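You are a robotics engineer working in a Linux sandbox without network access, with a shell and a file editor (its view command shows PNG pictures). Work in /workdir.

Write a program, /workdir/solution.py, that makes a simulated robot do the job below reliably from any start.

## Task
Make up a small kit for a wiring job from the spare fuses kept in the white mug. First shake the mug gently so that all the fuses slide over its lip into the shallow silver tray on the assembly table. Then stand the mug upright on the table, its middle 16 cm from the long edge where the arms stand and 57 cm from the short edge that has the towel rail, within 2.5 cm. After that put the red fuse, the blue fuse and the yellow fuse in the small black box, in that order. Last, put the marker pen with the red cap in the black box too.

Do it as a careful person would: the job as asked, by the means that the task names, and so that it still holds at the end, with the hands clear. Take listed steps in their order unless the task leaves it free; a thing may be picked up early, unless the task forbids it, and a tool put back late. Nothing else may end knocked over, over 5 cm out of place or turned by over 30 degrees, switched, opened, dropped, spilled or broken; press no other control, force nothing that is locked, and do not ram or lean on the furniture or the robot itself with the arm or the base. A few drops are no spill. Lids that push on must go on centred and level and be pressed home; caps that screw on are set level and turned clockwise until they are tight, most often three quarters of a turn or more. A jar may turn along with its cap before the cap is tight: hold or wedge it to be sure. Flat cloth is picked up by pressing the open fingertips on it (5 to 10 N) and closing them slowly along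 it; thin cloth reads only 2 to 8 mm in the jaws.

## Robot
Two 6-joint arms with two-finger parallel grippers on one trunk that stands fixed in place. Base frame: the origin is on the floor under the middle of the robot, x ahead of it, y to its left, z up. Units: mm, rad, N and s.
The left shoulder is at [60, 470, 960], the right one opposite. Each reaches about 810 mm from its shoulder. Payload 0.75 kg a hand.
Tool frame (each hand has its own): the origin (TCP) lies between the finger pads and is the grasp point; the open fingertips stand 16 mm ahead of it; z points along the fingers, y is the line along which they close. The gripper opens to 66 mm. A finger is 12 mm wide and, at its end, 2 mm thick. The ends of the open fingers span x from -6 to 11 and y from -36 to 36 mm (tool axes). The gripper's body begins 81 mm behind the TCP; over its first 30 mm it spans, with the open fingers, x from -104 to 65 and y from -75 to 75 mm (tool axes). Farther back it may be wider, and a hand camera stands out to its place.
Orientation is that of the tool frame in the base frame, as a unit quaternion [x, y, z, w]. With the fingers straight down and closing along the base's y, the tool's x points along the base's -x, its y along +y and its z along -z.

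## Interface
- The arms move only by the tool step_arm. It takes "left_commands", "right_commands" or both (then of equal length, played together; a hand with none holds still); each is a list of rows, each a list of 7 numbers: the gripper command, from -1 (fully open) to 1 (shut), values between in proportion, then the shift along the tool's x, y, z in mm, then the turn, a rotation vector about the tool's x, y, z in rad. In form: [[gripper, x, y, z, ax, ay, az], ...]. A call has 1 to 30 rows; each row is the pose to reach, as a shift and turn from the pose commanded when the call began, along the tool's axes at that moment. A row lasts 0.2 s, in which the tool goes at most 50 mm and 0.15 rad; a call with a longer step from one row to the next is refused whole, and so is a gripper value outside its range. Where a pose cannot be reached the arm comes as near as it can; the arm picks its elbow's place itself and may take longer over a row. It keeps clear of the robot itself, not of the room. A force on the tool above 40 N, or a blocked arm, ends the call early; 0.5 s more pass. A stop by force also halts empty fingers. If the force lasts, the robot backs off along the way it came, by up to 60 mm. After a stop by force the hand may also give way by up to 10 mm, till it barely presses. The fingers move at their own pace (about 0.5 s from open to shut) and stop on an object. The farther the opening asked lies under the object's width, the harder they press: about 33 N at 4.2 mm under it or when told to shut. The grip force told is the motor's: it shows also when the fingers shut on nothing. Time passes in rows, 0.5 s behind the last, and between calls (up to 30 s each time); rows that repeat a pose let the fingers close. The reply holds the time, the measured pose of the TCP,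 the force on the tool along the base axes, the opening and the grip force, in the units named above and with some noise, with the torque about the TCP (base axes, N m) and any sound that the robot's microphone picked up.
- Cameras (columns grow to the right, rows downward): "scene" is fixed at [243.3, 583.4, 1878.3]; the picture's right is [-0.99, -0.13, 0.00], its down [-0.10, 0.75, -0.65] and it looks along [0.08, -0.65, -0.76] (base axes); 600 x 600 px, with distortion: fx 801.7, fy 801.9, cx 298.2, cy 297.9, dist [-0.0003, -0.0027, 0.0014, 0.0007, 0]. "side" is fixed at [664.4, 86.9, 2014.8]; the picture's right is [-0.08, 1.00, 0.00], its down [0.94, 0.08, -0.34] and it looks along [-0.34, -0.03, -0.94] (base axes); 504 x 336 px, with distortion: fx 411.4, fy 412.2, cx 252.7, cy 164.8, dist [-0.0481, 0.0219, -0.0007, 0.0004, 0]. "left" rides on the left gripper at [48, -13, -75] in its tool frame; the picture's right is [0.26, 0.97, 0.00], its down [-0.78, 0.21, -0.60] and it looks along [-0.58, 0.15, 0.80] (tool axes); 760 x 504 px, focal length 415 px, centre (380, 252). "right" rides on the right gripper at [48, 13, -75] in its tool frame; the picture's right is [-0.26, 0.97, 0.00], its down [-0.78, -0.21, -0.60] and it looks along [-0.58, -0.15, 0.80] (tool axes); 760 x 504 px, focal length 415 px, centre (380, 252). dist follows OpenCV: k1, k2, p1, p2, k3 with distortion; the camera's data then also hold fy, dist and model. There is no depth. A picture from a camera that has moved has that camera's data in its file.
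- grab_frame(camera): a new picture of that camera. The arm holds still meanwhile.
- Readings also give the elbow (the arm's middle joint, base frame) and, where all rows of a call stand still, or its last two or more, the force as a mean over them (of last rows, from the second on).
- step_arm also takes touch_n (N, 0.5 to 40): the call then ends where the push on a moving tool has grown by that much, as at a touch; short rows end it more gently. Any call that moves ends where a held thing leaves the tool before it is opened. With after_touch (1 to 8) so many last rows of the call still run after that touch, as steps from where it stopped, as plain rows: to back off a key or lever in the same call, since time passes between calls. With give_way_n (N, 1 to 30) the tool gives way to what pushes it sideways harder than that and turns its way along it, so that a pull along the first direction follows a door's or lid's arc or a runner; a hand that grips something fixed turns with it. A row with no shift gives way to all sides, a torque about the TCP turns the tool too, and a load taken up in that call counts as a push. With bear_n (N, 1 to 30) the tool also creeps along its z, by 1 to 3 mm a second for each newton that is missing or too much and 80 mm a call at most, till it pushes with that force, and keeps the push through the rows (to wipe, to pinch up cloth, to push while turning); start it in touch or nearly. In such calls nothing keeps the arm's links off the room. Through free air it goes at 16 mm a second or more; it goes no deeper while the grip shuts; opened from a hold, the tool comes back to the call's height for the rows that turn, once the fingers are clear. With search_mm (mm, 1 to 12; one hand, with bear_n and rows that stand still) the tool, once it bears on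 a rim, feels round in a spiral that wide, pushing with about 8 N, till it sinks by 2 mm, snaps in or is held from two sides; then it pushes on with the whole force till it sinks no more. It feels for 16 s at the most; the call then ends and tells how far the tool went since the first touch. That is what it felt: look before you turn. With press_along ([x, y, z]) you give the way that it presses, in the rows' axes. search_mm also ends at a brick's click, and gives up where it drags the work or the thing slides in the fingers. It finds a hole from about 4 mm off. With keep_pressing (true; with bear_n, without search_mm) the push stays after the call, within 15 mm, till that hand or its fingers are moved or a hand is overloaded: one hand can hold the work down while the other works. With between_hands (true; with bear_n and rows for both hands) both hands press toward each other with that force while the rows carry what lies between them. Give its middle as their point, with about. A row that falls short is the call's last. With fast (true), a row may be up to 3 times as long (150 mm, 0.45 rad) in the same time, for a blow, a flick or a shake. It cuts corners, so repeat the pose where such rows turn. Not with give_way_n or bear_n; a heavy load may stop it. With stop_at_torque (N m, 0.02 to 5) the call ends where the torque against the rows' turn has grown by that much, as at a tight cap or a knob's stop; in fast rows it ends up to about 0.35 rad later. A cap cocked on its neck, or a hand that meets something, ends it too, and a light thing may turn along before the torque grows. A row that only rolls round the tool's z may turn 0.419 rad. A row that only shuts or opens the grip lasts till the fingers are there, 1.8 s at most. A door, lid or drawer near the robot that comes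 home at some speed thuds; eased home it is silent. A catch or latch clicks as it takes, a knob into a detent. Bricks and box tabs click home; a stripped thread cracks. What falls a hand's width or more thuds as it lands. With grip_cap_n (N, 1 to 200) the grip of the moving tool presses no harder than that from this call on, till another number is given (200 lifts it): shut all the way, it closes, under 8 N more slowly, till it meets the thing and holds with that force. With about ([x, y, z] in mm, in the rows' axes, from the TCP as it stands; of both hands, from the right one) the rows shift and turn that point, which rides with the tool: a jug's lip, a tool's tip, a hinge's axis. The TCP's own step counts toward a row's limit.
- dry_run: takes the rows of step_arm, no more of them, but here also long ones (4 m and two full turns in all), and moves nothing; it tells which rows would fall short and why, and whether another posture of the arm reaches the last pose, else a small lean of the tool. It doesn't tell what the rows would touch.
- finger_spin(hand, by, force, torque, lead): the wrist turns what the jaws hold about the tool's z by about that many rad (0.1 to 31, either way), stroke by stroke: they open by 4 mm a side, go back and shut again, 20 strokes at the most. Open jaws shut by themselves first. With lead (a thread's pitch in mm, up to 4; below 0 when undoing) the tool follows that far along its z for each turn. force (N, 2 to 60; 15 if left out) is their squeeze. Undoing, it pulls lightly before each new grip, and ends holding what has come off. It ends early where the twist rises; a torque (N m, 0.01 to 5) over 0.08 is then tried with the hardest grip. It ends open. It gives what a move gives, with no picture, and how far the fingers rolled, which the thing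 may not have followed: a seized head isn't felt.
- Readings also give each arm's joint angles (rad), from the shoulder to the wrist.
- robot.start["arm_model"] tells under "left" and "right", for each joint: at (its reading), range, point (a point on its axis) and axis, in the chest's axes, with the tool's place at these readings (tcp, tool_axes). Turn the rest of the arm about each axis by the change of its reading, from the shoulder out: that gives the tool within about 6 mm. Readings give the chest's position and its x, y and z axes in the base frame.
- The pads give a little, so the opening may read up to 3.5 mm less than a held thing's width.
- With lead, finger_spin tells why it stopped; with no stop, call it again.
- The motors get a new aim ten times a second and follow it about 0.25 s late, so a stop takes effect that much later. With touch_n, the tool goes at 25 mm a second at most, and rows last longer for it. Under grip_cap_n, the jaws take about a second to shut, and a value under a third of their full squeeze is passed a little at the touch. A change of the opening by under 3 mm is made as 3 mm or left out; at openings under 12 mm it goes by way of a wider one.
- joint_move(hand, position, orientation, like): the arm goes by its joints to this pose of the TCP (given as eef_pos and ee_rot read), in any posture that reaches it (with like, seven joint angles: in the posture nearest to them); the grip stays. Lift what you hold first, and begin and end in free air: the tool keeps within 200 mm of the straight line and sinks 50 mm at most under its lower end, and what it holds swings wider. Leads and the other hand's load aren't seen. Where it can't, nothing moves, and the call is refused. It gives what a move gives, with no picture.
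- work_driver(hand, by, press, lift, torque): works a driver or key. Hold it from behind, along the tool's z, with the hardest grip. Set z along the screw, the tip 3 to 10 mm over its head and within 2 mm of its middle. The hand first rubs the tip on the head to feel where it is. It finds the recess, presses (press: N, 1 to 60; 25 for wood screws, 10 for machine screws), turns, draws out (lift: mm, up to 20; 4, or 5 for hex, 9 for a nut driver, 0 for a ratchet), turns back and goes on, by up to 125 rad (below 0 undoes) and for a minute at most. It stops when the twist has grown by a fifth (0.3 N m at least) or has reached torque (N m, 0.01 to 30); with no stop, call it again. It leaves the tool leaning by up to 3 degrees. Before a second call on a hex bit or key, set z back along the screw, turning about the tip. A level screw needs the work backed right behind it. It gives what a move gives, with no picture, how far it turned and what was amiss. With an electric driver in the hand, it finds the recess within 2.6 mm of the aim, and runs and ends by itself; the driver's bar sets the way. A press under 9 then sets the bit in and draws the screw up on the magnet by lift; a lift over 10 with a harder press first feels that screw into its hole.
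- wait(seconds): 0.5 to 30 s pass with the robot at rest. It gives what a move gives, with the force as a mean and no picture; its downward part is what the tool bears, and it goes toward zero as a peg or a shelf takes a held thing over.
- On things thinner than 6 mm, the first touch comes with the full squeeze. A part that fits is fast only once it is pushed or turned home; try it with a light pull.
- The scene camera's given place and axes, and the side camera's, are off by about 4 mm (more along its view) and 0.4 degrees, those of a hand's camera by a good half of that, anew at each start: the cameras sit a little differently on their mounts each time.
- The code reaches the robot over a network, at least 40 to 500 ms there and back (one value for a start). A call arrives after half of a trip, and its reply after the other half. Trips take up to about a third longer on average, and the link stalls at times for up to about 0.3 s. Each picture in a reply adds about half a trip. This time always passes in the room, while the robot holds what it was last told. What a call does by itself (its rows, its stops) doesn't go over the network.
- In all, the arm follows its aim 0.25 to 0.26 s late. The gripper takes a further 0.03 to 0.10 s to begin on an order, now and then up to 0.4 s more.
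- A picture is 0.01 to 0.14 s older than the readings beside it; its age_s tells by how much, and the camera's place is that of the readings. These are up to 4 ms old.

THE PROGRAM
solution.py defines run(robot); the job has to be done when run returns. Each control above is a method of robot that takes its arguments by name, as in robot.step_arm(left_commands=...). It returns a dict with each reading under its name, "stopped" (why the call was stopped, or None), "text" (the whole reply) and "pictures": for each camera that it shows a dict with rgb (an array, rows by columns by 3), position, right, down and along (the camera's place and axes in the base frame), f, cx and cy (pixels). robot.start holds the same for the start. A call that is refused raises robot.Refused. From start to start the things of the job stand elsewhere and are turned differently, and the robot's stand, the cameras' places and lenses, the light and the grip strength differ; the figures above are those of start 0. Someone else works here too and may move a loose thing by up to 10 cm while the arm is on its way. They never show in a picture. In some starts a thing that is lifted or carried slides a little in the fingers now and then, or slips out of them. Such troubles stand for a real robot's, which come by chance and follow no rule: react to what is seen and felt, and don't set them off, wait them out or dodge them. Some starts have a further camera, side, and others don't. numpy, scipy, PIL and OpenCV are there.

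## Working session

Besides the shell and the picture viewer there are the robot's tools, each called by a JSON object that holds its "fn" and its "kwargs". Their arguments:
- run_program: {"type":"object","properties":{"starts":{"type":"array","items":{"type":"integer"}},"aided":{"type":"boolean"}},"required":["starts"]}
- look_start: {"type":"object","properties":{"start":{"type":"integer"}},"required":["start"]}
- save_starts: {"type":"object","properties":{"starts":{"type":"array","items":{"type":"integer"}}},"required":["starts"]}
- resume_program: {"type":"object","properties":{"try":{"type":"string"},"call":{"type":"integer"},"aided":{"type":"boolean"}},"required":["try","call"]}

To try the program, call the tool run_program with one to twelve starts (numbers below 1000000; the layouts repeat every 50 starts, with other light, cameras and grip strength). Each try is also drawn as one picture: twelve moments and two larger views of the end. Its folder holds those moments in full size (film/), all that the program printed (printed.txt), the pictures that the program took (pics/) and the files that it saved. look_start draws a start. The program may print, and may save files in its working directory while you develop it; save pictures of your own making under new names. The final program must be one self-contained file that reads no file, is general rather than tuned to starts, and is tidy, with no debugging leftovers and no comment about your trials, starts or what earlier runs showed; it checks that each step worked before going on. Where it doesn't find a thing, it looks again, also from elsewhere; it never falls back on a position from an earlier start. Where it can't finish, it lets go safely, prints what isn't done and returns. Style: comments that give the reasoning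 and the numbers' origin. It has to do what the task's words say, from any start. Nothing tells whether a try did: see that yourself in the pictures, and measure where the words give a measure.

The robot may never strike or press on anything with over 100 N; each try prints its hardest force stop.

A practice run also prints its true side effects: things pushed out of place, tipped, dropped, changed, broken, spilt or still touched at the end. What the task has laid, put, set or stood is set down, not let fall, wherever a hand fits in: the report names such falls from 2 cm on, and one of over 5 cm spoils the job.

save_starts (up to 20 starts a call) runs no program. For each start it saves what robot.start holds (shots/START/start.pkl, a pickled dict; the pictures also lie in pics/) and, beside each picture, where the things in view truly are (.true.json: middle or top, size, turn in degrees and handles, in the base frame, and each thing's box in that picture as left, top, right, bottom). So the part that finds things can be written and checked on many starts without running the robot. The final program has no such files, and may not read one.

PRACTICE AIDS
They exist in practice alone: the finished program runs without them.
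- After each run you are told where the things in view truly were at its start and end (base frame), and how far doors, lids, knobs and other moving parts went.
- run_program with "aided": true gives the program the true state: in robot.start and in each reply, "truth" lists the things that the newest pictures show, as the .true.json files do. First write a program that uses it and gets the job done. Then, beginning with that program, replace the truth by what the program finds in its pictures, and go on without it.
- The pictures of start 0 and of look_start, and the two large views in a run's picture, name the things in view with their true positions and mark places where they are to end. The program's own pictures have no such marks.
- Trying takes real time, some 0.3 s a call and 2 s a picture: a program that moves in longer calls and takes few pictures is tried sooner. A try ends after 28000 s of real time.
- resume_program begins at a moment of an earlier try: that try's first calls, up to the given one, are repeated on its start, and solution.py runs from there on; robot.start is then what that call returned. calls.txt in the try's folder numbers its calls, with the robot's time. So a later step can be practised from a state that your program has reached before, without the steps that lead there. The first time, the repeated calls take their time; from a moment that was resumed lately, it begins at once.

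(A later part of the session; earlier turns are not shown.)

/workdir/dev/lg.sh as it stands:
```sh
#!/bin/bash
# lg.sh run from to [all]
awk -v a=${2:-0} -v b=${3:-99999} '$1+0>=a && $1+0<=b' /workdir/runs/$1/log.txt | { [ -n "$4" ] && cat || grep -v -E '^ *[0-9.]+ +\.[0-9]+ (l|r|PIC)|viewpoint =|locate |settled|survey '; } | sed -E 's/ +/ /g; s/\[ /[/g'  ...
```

```bash
cd /workdir && W=170 dev/lg.sh 037_start237 700 1260 | head -150
```

```text
 708.3 box_up blue fuse
 708.3 fuses_in box
 714.9 #88 search box [428. -311.6 917.2] h 80 tilt [-0.5 -0.7] q 0.94 seen 0.73 ERR [-2. 3.4 -2.3] yaw 1.6 ttilt 0 0.4s
 714.9 #89 find_fuse red fuse [428.3 -308.4 932.2] h 112 tilt [-0.1 -2.3] q 0.93 seen 0.84 ERR [-2.3 2.4 4. ] yaw 1.1 ttilt 0 1.6s
 714.9 find_fuse blue fuse None
 714.9 find_fuse yellow fuse None
 714.9 fuses_in = red fuse 
 714.9 TRUE fuses [([425.0, -313.0, 928.0], -69.0, 0), ([467.0, -114.0, 928.0], -166.0, 0), ([467.0, -112.0, 936.0], 11.0, 180)]
 714.9 fetch_fuse blue fuse
 714.9 fuses_in tray
 720.7 #90 search tray [446.8 -138.8 919.3] h 12 tilt [-1.9 -1.7] q 0.90 seen 0.65 ERR [-7.2 6.2 -0.7] yaw 1.3 ttilt 0 0.4s
 720.7 find_fuse red fuse None
 720.7 #91 find_fuse blue fuse [457.1 -126.8 943.1] h 268 tilt [-61. -10.] q 0.81 seen 0.69 ERR [-4.1 -14.4 8.2] yaw -13.4 ttilt 180 1.8s
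 720.7 #92 find_fuse yellow fuse [461.6 -111.6 938. ] h 12 tilt [6. -1.1] q 0.94 seen 0.84 ERR [-6.6 6.2 2.6] yaw 0.8 ttilt 180 1.5s
 720.7 fuses_in = blue fuse yellow fuse 
 720.7 TRUE fuses [([425.0, -313.0, 928.0], -69.0, 0), ([467.0, -114.0, 928.0], -166.0, 0), ([467.0, -112.0, 936.0], 11.0, 180)]
 720.7 get_at blue fuse blue fuse yellow fuse
 720.7 grasp = Plan(1.6 at [461.6 -136.7 952.3] h -86 p 76 open 48) 
 720.7 grasp = Plan(2.3 at [461.4 -109.9 950.8] h -265 p 60 open 45) 
 720.7 grasp = Plan(0.9 at [460.7 -125.5 953.4] h -266 p 76 open 48) 
 720.7 fingertip = Plan(1.9 at [449.4 -130.9 952.3] h 11 p 60 open 0) 
 720.7 grasp = Plan(25.3 at [455.4 -112.7 949.3] h -245 p 45 open 48) 
 720.7 grasp = Plan(27.4 at [460.1 -104.7 949.6] h -78 p 40 open 53) 
 720.7 grasp = Plan(1.0 at [460.8 -127.6 954.2] h -266 p 68 open 48) 
 720.7 fingertip = Plan(215.4 at [449.5 -118.4 951.2] h -56 p 45 open 0) 
 720.7 take right yellow fuse Plan(2.3 at [461.4 -109.9 950.8] h -265 p 60 open 45)
 720.7 steer right yellow fuse Plan(2.3 at [461.4 -109.9 950.8] h -265 p 60 open 45) 70 30
 736.8 #93 refine yellow fuse [465.9 -115.7 939.3] h 12 tilt [4.1 -0.2] q 0.87 seen 0.84 ERR [-2.4 2.2 3.7] yaw 0.6 ttilt 180 0.5s
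 740.2 #94 refine yellow fuse [466.8 -118.3 940.1] h 12 tilt [2.9 -0.6] q 0.87 seen 0.84 ERR [-1.5 -0.5 4.4] yaw 1.2 ttilt 180 0.5s
 740.2 steer = [466.6 -116.6 952.9] [] 
 749.7 press = 0.8 | off [0.1 0.3 0.8]
 757.9 box_up = False 
 757.9 box_up blue fuse
 757.9 put right tray
 757.9 drop = Plan(12.7 at [424. -158.7 941. ] h 86 p 75 open 36) 
 757.9 steer right tray Plan(12.7 at [424. -158.7 941. ] h 86 p 75 open 36) 66.0 40.0
 762.1 #95 refine tray [448.1 -139.5 916.9] h 10 tilt [-3.2 -3. ] q 0.93 seen 0.29 ERR [-5.9 5.5 -3.1] yaw -0.6 ttilt 0 0.3s
 765.3 #96 refine tray [450.8 -141. 920.1] h 9 tilt [-2.8 -3.4] q 0.84 seen 0.32 ERR [-3.2 4. 0.1] yaw -2.1 ttilt 0 0.4s
 765.3 steer = [426.8 -159.5 941.8] [] 
 784.4 press = 5.5 | off [1.3 2.5 5.5]
 792.2 box_up = False 
 792.2 box_up blue fuse
 792.2 fuses_in box
 798.3 #97 search box [427.3 -314.1 916.5] h 80 tilt [-0. -1.4] q 0.95 seen 0.77 ERR [-2.7 0.9 -3. ] yaw 1.8 ttilt 0 0.5s
 798.3 #98 find_fuse red fuse [427.1 -309. 933.3] h 113 tilt [0.4 -2.6] q 0.94 seen 0.84 ERR [-3.4 1.6 5.1] yaw 1.9 ttilt 0 1.7s
 798.3 find_fuse blue fuse None
 798.3 find_fuse yellow fuse None
 798.3 fuses_in = red fuse 
 798.3 TRUE fuses [([425.0, -313.0, 928.0], -69.0, 0), ([429.0, -157.0, 928.0], 171.0, 0), ([429.0, -155.0, 936.0], -9.0, 180)]
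 798.3 fetch_fuse blue fuse
 798.3 fuses_in tray
 804.8 #99 search tray [453.3 -142.6 919.1] h 12 tilt [0. 0.1] q 0.93 seen 0.63 ERR [-1.7 1.4 -0.9] yaw 1.0 ttilt 0 0.5s
 804.8 find_fuse red fuse None
 804.8 #100 find_fuse blue fuse [427.2 -169.2 933.1] h 174 tilt [-75.9 9.5] q 0.84 seen 0.69 ERR [-1.9 -15.6 2.9] yaw 2.9 ttilt 180 1.5s
 804.8 #101 find_fuse yellow fuse [427.9 -159.8 935.9] h -7 tilt [1.8 0.1] q 0.95 seen 0.84 ERR [-0.3 1.1 0.1] yaw 1.5 ttilt 180 1.5s
 804.8 fuses_in = blue fuse yellow fuse 
 804.8 TRUE fuses [([425.0, -313.0, 928.0], -69.0, 0), ([429.0, -157.0, 928.0], 171.0, 0), ([429.0, -155.0, 936.0], -9.0, 180)]
 804.8 get_at blue fuse blue fuse yellow fuse
 804.8 grasp = Plan(2.4 at [428.2 -161. 940.8] h 83 p 90 open 45) 
 804.8 grasp = Plan(0.2 at [427.2 -165. 947.7] h -97 p 80 open 45) 
 804.8 grasp = Plan(0.5 at [427.2 -166. 940.8] h -270 p 90 open 45) 
 804.8 fingertip = Plan(7.3 at [433.7 -171.4 947.6] h 24 p 65 open 0) 
 804.8 grasp = Plan(137.2 at [421.5 -158.5 941.9] h -62 p 40 open 37) 
 804.8 grasp = Plan(100.8 at [423.7 -148.4 948.6] h -69 p 40 open 53) 
 804.8 grasp = Plan(0.1 at [427.6 -166. 940.8] h 83 p 90 open 45) 
 804.8 fingertip = Plan(492.9 at [417.1 -161.6 946.4] h -60 p 45 open 0) 
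 804.8 take right yellow fuse Plan(0.2 at [427.2 -165. 947.7] h -97 p 80 open 45)
 804.8 steer right yellow fuse Plan(0.2 at [427.2 -165. 947.7] h -97 p 80 open 45) 70 30
 824.7 #102 refine yellow fuse [427.1 -161.6 936.8] h -7 tilt [1.7 0.1] q 0.93 seen 0.84 ERR [-1.1 -0.7 1. ] yaw 1.5 ttilt 180 0.4s
 828.3 #103 refine yellow fuse [427. -161.4 934.8] h -8 tilt [2.1 0.4] q 0.92 seen 0.84 ERR [-1.1 -0.5 -1. ] yaw 0.8 ttilt 180 0.5s
 828.3 steer = [426.3 -166.6 946.6] [] 
 837.5 press = 1.1 | off [0.4 -0.9 1.1]
 845.7 box_up = False 
 845.7 box_up blue fuse
 845.7 put right tray
 845.7 drop = Plan(13.6 at [418.3 -144.5 939.4] h -65 p 90 open 36) 
 845.7 steer right tray Plan(13.6 at [418.3 -144.5 939.4] h -65 p 90 open 36) 66.0 40.0
 850.0 #104 refine tray [455.1 -142.1 919.4] h 13 tilt [-0.6 1. ] q 0.92 seen 0.21 ERR [0.1 1.9 -0.6] yaw 1.8 ttilt 0 0.2s
 852.9 #105 refine tray [455.2 -142. 919. ] h 13 tilt [-0.6 1.2] q 0.93 seen 0.20 ERR [0.2 2. -1. ] yaw 2.0 ttilt 0 0.2s
 852.9 steer = [420.2 -144.6 939.7] [] 
 869.8 press = 5.0 | off [2.4 0.7 5.1]
 878.5 box_up = False 
 878.5 box_up blue fuse
 878.5 fuses_in box
 885.8 #106 search box [427.4 -314.4 916.6] h 80 tilt [0.5 -0.9] q 0.94 seen 0.75 ERR [-2.6 0.6 -2.9] yaw 1.6 ttilt 0 0.5s
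 885.8 #107 find_fuse red fuse [427.3 -311.2 932.5] h 112 tilt [-0.6 -1.9] q 0.93 seen 0.84 ERR [-3.2 -0.4 4.4] yaw 1.0 ttilt 0 1.8s
 885.8 find_fuse blue fuse None
 885.8 find_fuse yellow fuse None
 885.8 fuses_in = red fuse 
 885.8 TRUE fuses [([425.0, -313.0, 928.0], -69.0, 0), ([419.0, -138.0, 928.0], -155.0, 0), ([417.0, -135.0, 936.0], 24.0, 180)]
 885.8 fetch_fuse blue fuse
 885.8 fuses_in tray
 891.2 #108 search tray [451.1 -143.4 916.6] h 13 tilt [0.3 -0.4] q 0.92 seen 0.75 ERR [-1.9 1.6 -3.4] yaw 1.7 ttilt 0 0.4s
 891.2 find_fuse red fuse None
 891.2 #109 find_fuse blue fuse [419.3 -142.9 925.9] h 25 tilt [1.4 -2.1] q 0.70 seen 0.84 ERR [-2.2 0.5 -2. ] yaw 0.3 ttilt 0 1.6s
 891.2 #110 find_fuse yellow fuse [418.2 -139.8 934.5] h 26 tilt [1.9 0.4] q 0.90 seen 0.84 ERR [-1.5 0.6 -1.3] yaw 2.4 ttilt 180 1.5s
 891.2 fuses_in = blue fuse yellow fuse 
 891.2 TRUE fuses [([425.0, -313.0, 928.0], -69.0, 0), ([419.0, -138.0, 928.0], -155.0, 0), ([417.0, -135.0, 936.0], 24.0, 180)]
 891.2 get_at blue fuse blue fuse yellow fuse
 891.2 grasp = Plan(0.7 at [420.7 -145.8 937.2] h -65 p 90 open 45) 
 891.2 grasp = Plan(0.5 at [417.9 -138.8 947.4] h -251 p 80 open 45) 
 891.2 grasp = Plan(0.1 at [418. -140. 937.2] h -245 p 90 open 45) 
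 891.2 fingertip = Plan(8.5 at [414.6 -147.9 946.5] h -258 p 75 open 0) 
 891.2 grasp = Plan(98.1 at [417. -131. 938.4] h -79 p 40 open 45) 
 891.2 grasp = Plan(91.2 at [415.6 -127.9 947.2] h -78 p 40 open 37) 
 891.2 grasp = Plan(0.7 at [418. -140. 937.2] h -245 p 90 open 45) 
 891.2 fingertip = Plan(247.3 at [420.3 -129.9 945.5] h -60 p 45 open 0) 
 891.2 take right yellow fuse Plan(0.5 at [417.9 -138.8 947.4] h -251 p 80 open 45)
 891.2 steer right yellow fuse Plan(0.5 at [417.9 -138.8 947.4] h -251 p 80 open 45) 70 30
 909.0 #111 refine yellow fuse [418.1 -139.4 936.2] h 25 tilt [2.1 -0.3] q 0.94 seen 0.84 ERR [-1.5 1.1 0.4] yaw 1.2 ttilt 180 0.5s
 912.7 #112 refine yellow fuse [418.5 -139.1 935.9] h 25 tilt [2.3 -0.3] q 0.95 seen 0.84 ERR [-1. 1.3 0.1] yaw 0.9 ttilt 180 0.4s
 912.7 steer = [418.2 -138.1 948.8] [] 
 921.8 press = -0.1 | off [0.3 -0.4 -0.1]
 930.0 box_up = False 
 930.0 box_up blue fuse
 930.0 put right tray
 930.0 drop = Plan(14.4 at [467.3 -132.3 938.4] h 70 p 75 open 36) 
 930.0 steer right tray Plan(14.4 at [467.3 -132.3 938.4] h 70 p 75 open 36) 66.0 40.0
 934.8 #113 refine tray [453.3 -146.1 918.5] h 14 tilt [1.3 0.1] q 0.96 seen 0.28 ERR [0.3 -1.1 -1.5] yaw 2.7 ttilt 0 0.2s
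 937.6 #114 refine tray [453.8 -145.7 918.7] h 14 tilt [1.3 0.2] q 0.95 seen 0.23 ERR [0.8 -0.7 -1.3] yaw 2.8 ttilt 0 0.3s
 937.6 steer = [469.8 -134.3 940.5] [] 
 956.1 press = 6.2 | off [3.3 2. 6.4]
 964.4 box_up = False 
 964.4 box_up blue fuse
 964.4 fuses_in box
 968.7 #115 search box [427.9 -314.9 916.2] h 79 tilt [0.8 -0.6] q 0.96 seen 0.74 ERR [-2.1 0.1 -3.3] yaw 1.3 ttilt 0 0.3s
 968.7 #116 find_fuse red fuse [427.7 -311.8 933.1] h 112 tilt [-0.2 -2. ] q 0.93 seen 0.84 ERR [-2.8 -1. 4.9] yaw 0.9 ttilt 0 1.5s
 968.7 find_fuse blue fuse None
 968.7 find_fuse yellow fuse None
 968.7 fuses_in = red fuse 
 968.7 TRUE fuses [([425.0, -313.0, 928.0], -69.0, 0), ([475.0, -128.0, 928.0], 160.0, 0), ([476.0, -125.0, 936.0], -20.0, 180)]
 968.7 fetch_fuse blue fuse
 968.7 fuses_in tray
 973.8 #117 search tray [451.9 -138.6 919.1] h 12 tilt [-1.7 -0.1] q 0.90 seen 0.75 ERR [-1.1 6.4 -0.9] yaw 1.3 ttilt 0 0.3s
 973.8 find_fuse red fuse None
 973.8 #118 find_fuse blue fuse [456.5 -127.2 939.9] h 324 tilt [-33.9 -107.4] q 0.87 seen 0.69 ERR [-18.5 3.4 5.7] yaw -15.5 ttilt 180 1.5s
 973.8 #119 find_fuse yellow fuse [473.2 -124.7 936.1] h 340 tilt [1.6 -2.8] q 0.87 seen 0.84 ERR [-0.7 5.9 0.4] yaw -0.1 ttilt 180 1.5s
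 973.8 fuses_in = blue fuse yellow fuse 
 973.8 TRUE fuses [([425.0, -313.0, 928.0], -69.0, 0), ([475.0, -128.0, 928.0], 160.0, 0), ([476.0, -125.0, 936.0], -20.0, 180)]
 973.8 get_at blue fuse blue fuse yellow fuse
 973.8 grasp = Plan(1.2 at [451.5 -126.8 949.2] h 65 p 58 open 32) 
 973.8 grasp = Plan(3.0 at [470.2 -117.9 947.4] h -193 p 80 open 48) 
 973.8 grasp = Plan(0.2 at [452.2 -124.8 948.4] h 72 p 65 open 32) 
 973.8 fingertip = Plan(2.1 at [452.3 -132.2 948.3] h -259 p 70 open 0) 
 973.8 grasp = Plan(59.3 at [451. -112.8 944.9] h -258 p 45 open 40) 
 973.8 grasp = Plan(90.3 at [473.9 -117.5 948.3] h -48 p 40 open 48) 
 973.8 grasp = Plan(0.4 at [452.2 -124.8 948.4] h 72 p 65 open 32) 
 973.8 fingertip = Plan(304.5 at [453.8 -117.2 947.1] h -56 p 45 open 0) 
 973.8 draw_out right blue fuse Plan(2.1 at [452.3 -132.2 948.3] h -259 p 70 open 0)
 973.8 steer right blue fuse Plan(2.1 at [452.3 -132.2 948.3] h -259 p 70 open 44) 70 35
```

```bash
cd /workdir && cat runs/037_start237/printed.txt | tail -40; ls runs/037_start237 runs/037_start237/film | head -60; wc -l src/*.py
```

```text
All done. setbacks 6
RESULT mug axis [4.6 2.1] cpu 376 setbacks 6
runs/037_start237:
calls.txt
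f001.jpg
f002.jpg
f003.jpg
f004.jpg
f005.jpg
f006.jpg
f007.jpg
f008.jpg
f009.jpg
f010.jpg
f011.jpg
f012.jpg
f013.jpg
f014.jpg
f015.jpg
f016.jpg
f017.jpg
f018.jpg
f019.jpg
f020.jpg
f021.jpg
f022.jpg
f023.jpg
f024.jpg
f025.jpg
f026.jpg
f027.jpg
f028.jpg
f029.jpg
f030.jpg
f031.jpg
f032.jpg
f033.jpg
f034.jpg
f035.jpg
f036.jpg
f037.jpg
f038.jpg
f039.jpg
f040.jpg
f041.jpg
f042.jpg
f043.jpg
f044.jpg
f045.jpg
f046.jpg
f047.jpg
f048.jpg
f049.jpg
f050.jpg
f051.jpg
f052.jpg
f053.jpg
f054.jpg
f055.jpg
f056.jpg
f057.jpg
f058.jpg
   19 src/00_head.py
  103 src/10_geometry.py
  338 src/20_vision.py
   87 src/30_model.py
  212 src/40_arm.py
  183 src/50_plans.py
  602 src/60_job.py
 1544 total
```

```bash
cd /workdir && W=170 dev/lg.sh 037_start237 973 1500 | grep -v "grasp = \|fingertip = " | head -150
```

```text
 973.8 #117 search tray [451.9 -138.6 919.1] h 12 tilt [-1.7 -0.1] q 0.90 seen 0.75 ERR [-1.1 6.4 -0.9] yaw 1.3 ttilt 0 0.3s
 973.8 find_fuse red fuse None
 973.8 #118 find_fuse blue fuse [456.5 -127.2 939.9] h 324 tilt [-33.9 -107.4] q 0.87 seen 0.69 ERR [-18.5 3.4 5.7] yaw -15.5 ttilt 180 1.5s
 973.8 #119 find_fuse yellow fuse [473.2 -124.7 936.1] h 340 tilt [1.6 -2.8] q 0.87 seen 0.84 ERR [-0.7 5.9 0.4] yaw -0.1 ttilt 180 1.5s
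 973.8 fuses_in = blue fuse yellow fuse 
 973.8 TRUE fuses [([425.0, -313.0, 928.0], -69.0, 0), ([475.0, -128.0, 928.0], 160.0, 0), ([476.0, -125.0, 936.0], -20.0, 180)]
 973.8 get_at blue fuse blue fuse yellow fuse
 973.8 draw_out right blue fuse Plan(2.1 at [452.3 -132.2 948.3] h -259 p 70 open 0)
 973.8 steer right blue fuse Plan(2.1 at [452.3 -132.2 948.3] h -259 p 70 open 44) 70 35
 990.2 #120 refine blue fuse [472.1 -134.2 934.3] h 336 tilt [-50.7 -155.4] q 0.59 seen 0.84 ERR [-2.6 -3.4 -1.6] yaw -3.7 ttilt 180 0.4s
 990.2 #121 find_fuse blue fuse [470.4 -136. 934.2] h 162 tilt [-67.1 23.3] q 0.82 seen 0.84 ERR [-6.1 -12.9 3.9] yaw 2.5 ttilt 180 1.5s
 994.3 get_at blue fuse blue fuse yellow fuse
 994.3 take right blue fuse Plan(0.9 at [468.5 -141.8 943.9] h 71 p 70 open 45)
 994.3 steer right blue fuse Plan(0.9 at [468.5 -141.8 943.9] h 71 p 70 open 45) 70 30
1006.6 #122 refine blue fuse [471.5 -133.9 925.2] h 162 tilt [-63.9 21.4] q 0.80 seen 0.84 ERR [-4.1 -8.1 2.8] yaw 2.3 ttilt 0 0.5s
1006.6 #123 find_fuse blue fuse [470.8 -135.3 932.3] h 158 tilt [-39.3 13.4] q 0.78 seen 0.80 ERR [-5.9 -11.5 8.3] yaw -2.2 ttilt 0 1.7s
1012.1 #124 refine blue fuse [471.8 -136.4 928.2] h 161 tilt [-55.8 19.6] q 0.85 seen 0.75 ERR [-4.2 -11.3 5.3] yaw 0.8 ttilt 0 0.4s
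1012.1 steer = [469.8 -142.1 937.8] [] 
1027.2 press = 7.2 | off [0.8 2.1 7.5]
1035.4 box_up = False 
1035.4 box_up blue fuse
1035.4 put right box
1035.4 drop = Plan(6.6 at [440.1 -285.5 945.1] h 68 p 60 open 37) 
1035.4 steer right box Plan(6.6 at [440.1 -285.5 945.1] h 68 p 60 open 37) 91.0 65.0
1041.0 MOVED tray [453.0, -145.0, 935.0] 11.0 -> [459.0, -144.0, 935.0] 11.0 0
1041.0 #125 refine box [431.7 -315.5 916.8] h 79 tilt [1.8 -1.3] q 0.97 seen 0.32 ERR [1.7 -0.5 -2.7] yaw 1.2 ttilt 0 0.2s
1044.2 #126 refine box [432.3 -314.5 917.3] h 80 tilt [2.2 -1.7] q 0.96 seen 0.31 ERR [2.3 0.5 -2.2] yaw 2.3 ttilt 0 0.2s
1044.2 steer = [444. -284.8 946.2] [] 
1065.5 press = 2.2 | off [-1.3 0.4 2.1]
1074.1 box_up = False 
1074.1 box_up blue fuse
1074.1 fuses_in box
1079.6 MOVED box [430.0, -315.0, 947.0] 78.0 -> [430.0, -311.0, 947.0] 78.0 0
1079.6 #127 search box [428.1 -311.8 915.6] h 80 tilt [0.9 -1.1] q 0.95 seen 0.70 ERR [-1.9 -0.8 -3.9] yaw 1.7 ttilt 0 0.3s
1079.6 #128 find_fuse red fuse [421.9 -319.7 931.6] h 115 tilt [2.1 0.2] q 0.92 seen 0.84 ERR [-3.5 -0.2 3.5] yaw 2.3 ttilt 0 1.5s
1079.6 #129 find_fuse blue fuse [440.9 -283.2 932.7] h 339 tilt [2. -2.4] q 0.40 seen 0.84 ERR [-4. -0.6 -3. ] yaw 2.5 ttilt 180 1.5s
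1079.6 #130 find_fuse yellow fuse [439.8 -284.2 938.2] h 339 tilt [1.1 -1.7] q 0.94 seen 0.84 ERR [-5.1 -1.6 2.4] yaw 2.0 ttilt 180 1.5s
1079.6 fuses_in = red fuse yellow fuse 
1079.6 TRUE fuses [([420.0, -322.0, 928.0], -67.0, 0), ([448.0, -272.0, 928.0], 166.0, 0), ([447.0, -277.0, 936.0], -23.0, 180)]
1079.6 fetch_fuse blue fuse
1079.6 fuses_in tray
1087.6 #131 search tray [458.1 -141.1 918.7] h 12 tilt [-0.1 -0. ] q 0.92 seen 0.72 ERR [-0.9 2.9 -1.3] yaw 1.3 ttilt 0 0.5s
1087.6 find_fuse red fuse None
1087.6 find_fuse blue fuse None
1087.6 find_fuse yellow fuse None
1087.6 fuses_in = 
1087.6 TRUE fuses [([420.0, -322.0, 928.0], -67.0, 0), ([448.0, -272.0, 928.0], 166.0, 0), ([447.0, -277.0, 936.0], -23.0, 180)]
1087.6 find_lost blue fuse
1091.2 find_fuse blue fuse None
1094.0 #132 find_fuse blue fuse [264.4 -521.3 932.4] h 278 tilt [12.7 -91.2] q 0.94 seen 0.69 ERR [-155.8 -199.3 10.4] yaw -14.9 ttilt 0 2.1s
1094.0 get_at blue fuse 
1094.0 take right blue fuse Plan(0.3 at [269.6 -520.6 940.5] h 8 p 80 open 45)
1094.0 steer right blue fuse Plan(0.3 at [269.6 -520.6 940.5] h 8 p 80 open 45) 70 30
1105.1 #133 refine blue fuse [264.3 -520.7 932.1] h 273 tilt [3.4 -95.3] q 0.49 seen 0.69 ERR [-156.3 -198.5 10.1] yaw -19.6 ttilt 0 0.6s
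1105.1 #134 find_fuse blue fuse [260.9 -606.4 942.5] h 272 tilt [-1.7 89.1] q 0.77 seen 0.69 ERR [-159. -284.3 8.5] yaw -21.0 ttilt 0 1.8s
1105.1 PRINT Setback: the blue fuse isn't where it was
1105.1 recover 
1113.2 box_up blue fuse
1113.2 fuses_in box
1118.5 #135 search box [428.8 -313.1 915.7] h 79 tilt [1.4 -0.6] q 0.95 seen 0.75 ERR [-1.2 -2.1 -3.8] yaw 1.4 ttilt 0 0.6s
1118.5 #136 find_fuse red fuse [423.1 -321.2 933.2] h 115 tilt [2.4 -0.9] q 0.95 seen 0.84 ERR [-2.3 -1.7 5. ] yaw 1.6 ttilt 0 2.4s
1118.5 #137 find_fuse blue fuse [446.7 -268.1 935.7] h 347 tilt [43.5 -0.1] q 0.44 seen 0.84 ERR [1.1 13.1 3.7] yaw 9.6 ttilt 180 1.9s
1118.5 #138 find_fuse yellow fuse [441.8 -284.6 933.2] h 338 tilt [2.5 -2.1] q 0.90 seen 0.84 ERR [-2.9 -2.1 -2.4] yaw 0.6 ttilt 180 1.8s
1118.5 fuses_in = red fuse yellow fuse 
1118.5 TRUE fuses [([420.0, -322.0, 928.0], -67.0, 0), ([448.0, -272.0, 928.0], 166.0, 0), ([447.0, -277.0, 936.0], -23.0, 180)]
1118.5 fetch_fuse blue fuse
1118.5 fuses_in tray
1128.3 #139 search tray [459. -141. 919.] h 12 tilt [-0.2 0.4] q 0.91 seen 0.74 ERR [-0. 3. -1.] yaw 1.3 ttilt 0 0.4s
1128.3 find_fuse red fuse None
1128.3 find_fuse blue fuse None
1128.3 find_fuse yellow fuse None
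1128.3 fuses_in = 
1128.3 TRUE fuses [([420.0, -322.0, 928.0], -67.0, 0), ([448.0, -272.0, 928.0], 166.0, 0), ([447.0, -277.0, 936.0], -23.0, 180)]
1128.3 find_lost blue fuse
1133.3 #140 find_fuse blue fuse [515. -431.1 942.4] h 288 tilt [-24.9 84.9] q 0.68 seen 0.76 ERR [95.2 -108.9 8.4] yaw -5.4 ttilt 0 1.8s
1138.5 #141 find_fuse blue fuse [513.9 -401.5 948.5] h 218 tilt [8.7 62.7] q 0.66 seen 0.77 ERR [95.3 -83.9 16.6] yaw 15.4 ttilt 0 2.3s
1143.9 find_fuse blue fuse None
1149.7 #142 find_fuse blue fuse [249.3 115.1 936.6] h 257 tilt [22.4 -48.5] q 0.67 seen 0.84 ERR [-194.6 385. 12.4] yaw 0.9 ttilt 0 2.3s
1161.1 find_fuse blue fuse None
1161.1 PRINT Setback: can't find the blue fuse
1161.1 recover 
1165.7 box_up blue fuse
1168.2 fuses_in box
1170.8 #143 search box [428. -310.6 915.6] h 80 tilt [-0.2 -1.3] q 0.93 seen 0.77 ERR [-2. 0.4 -3.9] yaw 2.0 ttilt 0 0.4s
1170.8 #144 find_fuse red fuse [422.3 -317.2 932. ] h 115 tilt [0.1 -1.7] q 0.95 seen 0.84 ERR [-3.2 2.3 3.9] yaw 1.6 ttilt 0 1.5s
1170.8 #145 find_fuse blue fuse [438.3 -266.8 936.9] h 80 tilt [-88.4 -5.8] q 0.79 seen 0.69 ERR [-14.5 9.9 -0.5] yaw 13.4 ttilt 180 1.7s
1170.8 #146 find_fuse yellow fuse [440.3 -281.5 937.2] h 339 tilt [1.4 -4.6] q 0.92 seen 0.84 ERR [-4.6 1.1 1.5] yaw 2.1 ttilt 180 1.7s
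1170.8 fuses_in = red fuse blue fuse yellow fuse 
1170.8 TRUE fuses [([420.0, -322.0, 928.0], -67.0, 0), ([448.0, -272.0, 928.0], 166.0, 0), ([447.0, -277.0, 936.0], -23.0, 180)]
1170.8 box_up = True 
1170.8 box_up yellow fuse
1170.8 fuses_in box
1180.0 #147 search box [428.6 -311.5 916.3] h 80 tilt [0.7 -0.8] q 0.95 seen 0.75 ERR [-1.4 -0.5 -3.2] yaw 1.6 ttilt 0 0.6s
1180.0 #148 find_fuse red fuse [422.8 -319.3 933. ] h 114 tilt [1.4 -1.2] q 0.93 seen 0.84 ERR [-2.6 0.3 4.9] yaw 1.3 ttilt 0 1.8s
1180.0 find_fuse blue fuse None
1180.0 #149 find_fuse yellow fuse [441.4 -282.8 933.3] h 339 tilt [-0.4 -2. ] q 0.90 seen 0.84 ERR [-3.5 -0.2 -2.7] yaw 1.8 ttilt 180 1.7s
1180.0 fuses_in = red fuse yellow fuse 
1180.0 TRUE fuses [([420.0, -322.0, 928.0], -67.0, 0), ([448.0, -272.0, 928.0], 166.0, 0), ([447.0, -277.0, 936.0], -23.0, 180)]
1180.0 take right yellow fuse Plan(1.0 at [440.4 -286.6 946. ] h 76 p 80 open 45)
1180.0 steer right yellow fuse Plan(1.0 at [440.4 -286.6 946. ] h 76 p 80 open 45) 70 30
1192.8 #150 refine yellow fuse [442.7 -283.3 937.3] h 338 tilt [0.7 -1.9] q 0.93 seen 0.84 ERR [-2. -0.8 1.5] yaw 0.5 ttilt 180 0.7s
1196.5 #151 refine yellow fuse [443.3 -283.2 937.7] h 337 tilt [-0.1 -1. ] q 0.92 seen 0.84 ERR [-1.4 -0.7 1.7] yaw 0.3 ttilt 180 0.7s
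1196.5 steer = [442.2 -287. 950.4] [] 
1205.8 press = 0.1 | off [-0.4 -0.5 0.1]
1213.6 box_up = False 
1213.6 box_up yellow fuse
1213.6 put right box
1213.6 drop = Plan(3.9 at [445.6 -300.2 938. ] h 38 p 75 open 37) 
1213.6 steer right box Plan(3.9 at [445.6 -300.2 938. ] h 38 p 75 open 37) 91.0 65.0
1220.4 #152 refine box [433.5 -310.2 914.2] h 79 tilt [1. -1.4] q 0.97 seen 0.35 ERR [3.5 0.8 -5.3] yaw 1.4 ttilt 0 0.4s
1224.0 #153 refine box [433.9 -309.6 915.4] h 80 tilt [0.8 -1.4] q 0.95 seen 0.28 ERR [3.9 1.4 -4.1] yaw 1.7 ttilt 0 0.5s
1224.0 steer = [450.8 -298.3 937.1] [] 
1243.1 press = 15.4 | off [2.7 0.1 15.6]
1251.1 box_up = False 
1251.1 box_up yellow fuse
1251.1 fuses_in box
1256.3 #154 search box [432.8 -313.3 910.2] h 80 tilt [1. 0.] q 0.94 seen 0.75 ERR [2.8 -3.3 -9.3] yaw 1.9 ttilt 0 0.4s
1256.3 #155 find_fuse red fuse [425.3 -319.4 928. ] h 116 tilt [-2.5 -2.8] q 0.92 seen 0.84 ERR [-0.1 -1. -0.1] yaw 2.9 ttilt 0 1.7s
1256.3 #156 find_fuse blue fuse [445.2 -275.4 929. ] h 349 tilt [1.5 -3.2] q 0.83 seen 0.84 ERR [-1.7 -1.5 1.3] yaw 4.4 ttilt 0 1.6s
1256.3 #157 find_fuse yellow fuse [461.2 -295.9 926.8] h 298 tilt [9.5 -0.4] q 0.89 seen 0.84 ERR [0.5 -0.2 -5.7] yaw -2.2 ttilt 159 2.2s
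1256.3 fuses_in = red fuse blue fuse yellow fuse 
1256.3 TRUE fuses [([420.0, -321.0, 928.0], -67.0, 0), ([448.0, -268.0, 928.0], 165.0, 0), ([466.0, -293.0, 933.0], -60.0, 159)]
1256.3 box_up = True 
1256.3 box_up pen
1256.3 fuses_in box
1256.3 #158 search box [427.7 -310.5 916.3] h 80 tilt [0.8 -0.9] q 0.96 seen 0.73 ERR [-2.3 -0.5 -3.2] yaw 1.9 ttilt 0 0.6s
1256.3 #159 find_fuse red fuse [422.7 -318.8 931.2] h 115 tilt [2.3 0.4] q 0.95 seen 0.84 ERR [-2.7 -0.3 3.2] yaw 1.9 ttilt 0 2.6s
1256.3 #160 find_fuse blue fuse [442. -275.8 932. ] h 347 tilt [-0.2 1.8] q 0.82 seen 0.84 ERR [-4.6 -1.9 4. ] yaw 2.1 ttilt 0 2.2s
1256.3 #161 find_fuse yellow fuse [457.9 -295.8 929.3] h 300 tilt [18.3 4.5] q 0.89 seen 0.84 ERR [-2.9 0.2 -3.1] yaw 0.2 ttilt 159 1.6s
1256.3 fuses_in = red fuse blue fuse yellow fuse 
1256.3 TRUE fuses [([420.0, -321.0, 928.0], -67.0, 0), ([448.0, -268.0, 928.0], 165.0, 0), ([466.0, -293.0, 933.0], -60.0, 159)]
1273.5 #162 search pen [309.9 -149.2 928.9] h 252 tilt [-0.1 -0.8] q 0.95 seen 1.00 ERR [-3.1 -1.2 -0.1] yaw 2.1 ttilt 0 0.4s
1273.5 take right pen Plan(0.0 at [310.9 -146.2 936.9] h 72 p 90 open 34)
1273.5 steer right pen Plan(0.0 at [310.9 -146.2 936.9] h 72 p 90 open 34) 70 30
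1280.5 #163 refine pen [312.2 -148.3 929.6] h 251 tilt [-0. -0.3] q 0.94 seen 0.68 ERR [-0.8 -0.3 0.6] yaw 0.9 ttilt 0 0.4s
1284.1 #164 refine pen [313.3 -148.4 929.2] h 252 tilt [0.1 -0.2] q 0.95 seen 0.68 ERR [0.3 -0.4 0.2] yaw 1.7 ttilt 0 0.4s
1284.1 steer = [314.3 -145.3 937.2] [] 
1296.3 press = 2.0 | off [1.4 -1.5 1.8]
1303.9 box_up = False 
1303.9 box_up pen
1303.9 put right box
1303.9 drop = Plan(2.2 at [425.6 -310. 953.5] h -238 p 85 open 24) 
1303.9 steer right box Plan(2.2 at [425.6 -310. 953.5] h -238 p 85 open 24) 91.0 65.0
1309.1 check_grip right _
1309.1 #165 refine pen [425.1 -310. 1036. ] h -58 tilt [10. -3.7] q 0.91 seen 0.63 ERR [0.1 3. -4. ] yaw 1.0 ttilt 7 0.3s
1309.1 LOAD pen [425.1 -310. 1036. ] tilt 6.5 true(last pic) {'centre': [425.0, -313.0, 1040.0], 'tilt': 7, 'yaw': -59.0}
1309.1 #166 refine box [430.6 -308.9 916. ] h 79 tilt [1.3 0.8] q 0.95 seen 0.33 ERR [0.6 1.1 -3.5] yaw 1.2 ttilt 0 0.2s
1312.6 check_grip right _
1312.6 #167 refine pen [431.3 -308.1 1011.1] h -59 tilt [7.7 -5.2] q 0.93 seen 0.63 ERR [0.3 2.9 -2.9] yaw 1.5 ttilt 6 0.4s
1312.6 LOAD pen [431.3 -308.1 1011.1] tilt 3.8 true(last pic) {'centre': [431.0, -311.0, 1014.0], 'tilt': 6, 'yaw': -60.0}
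```

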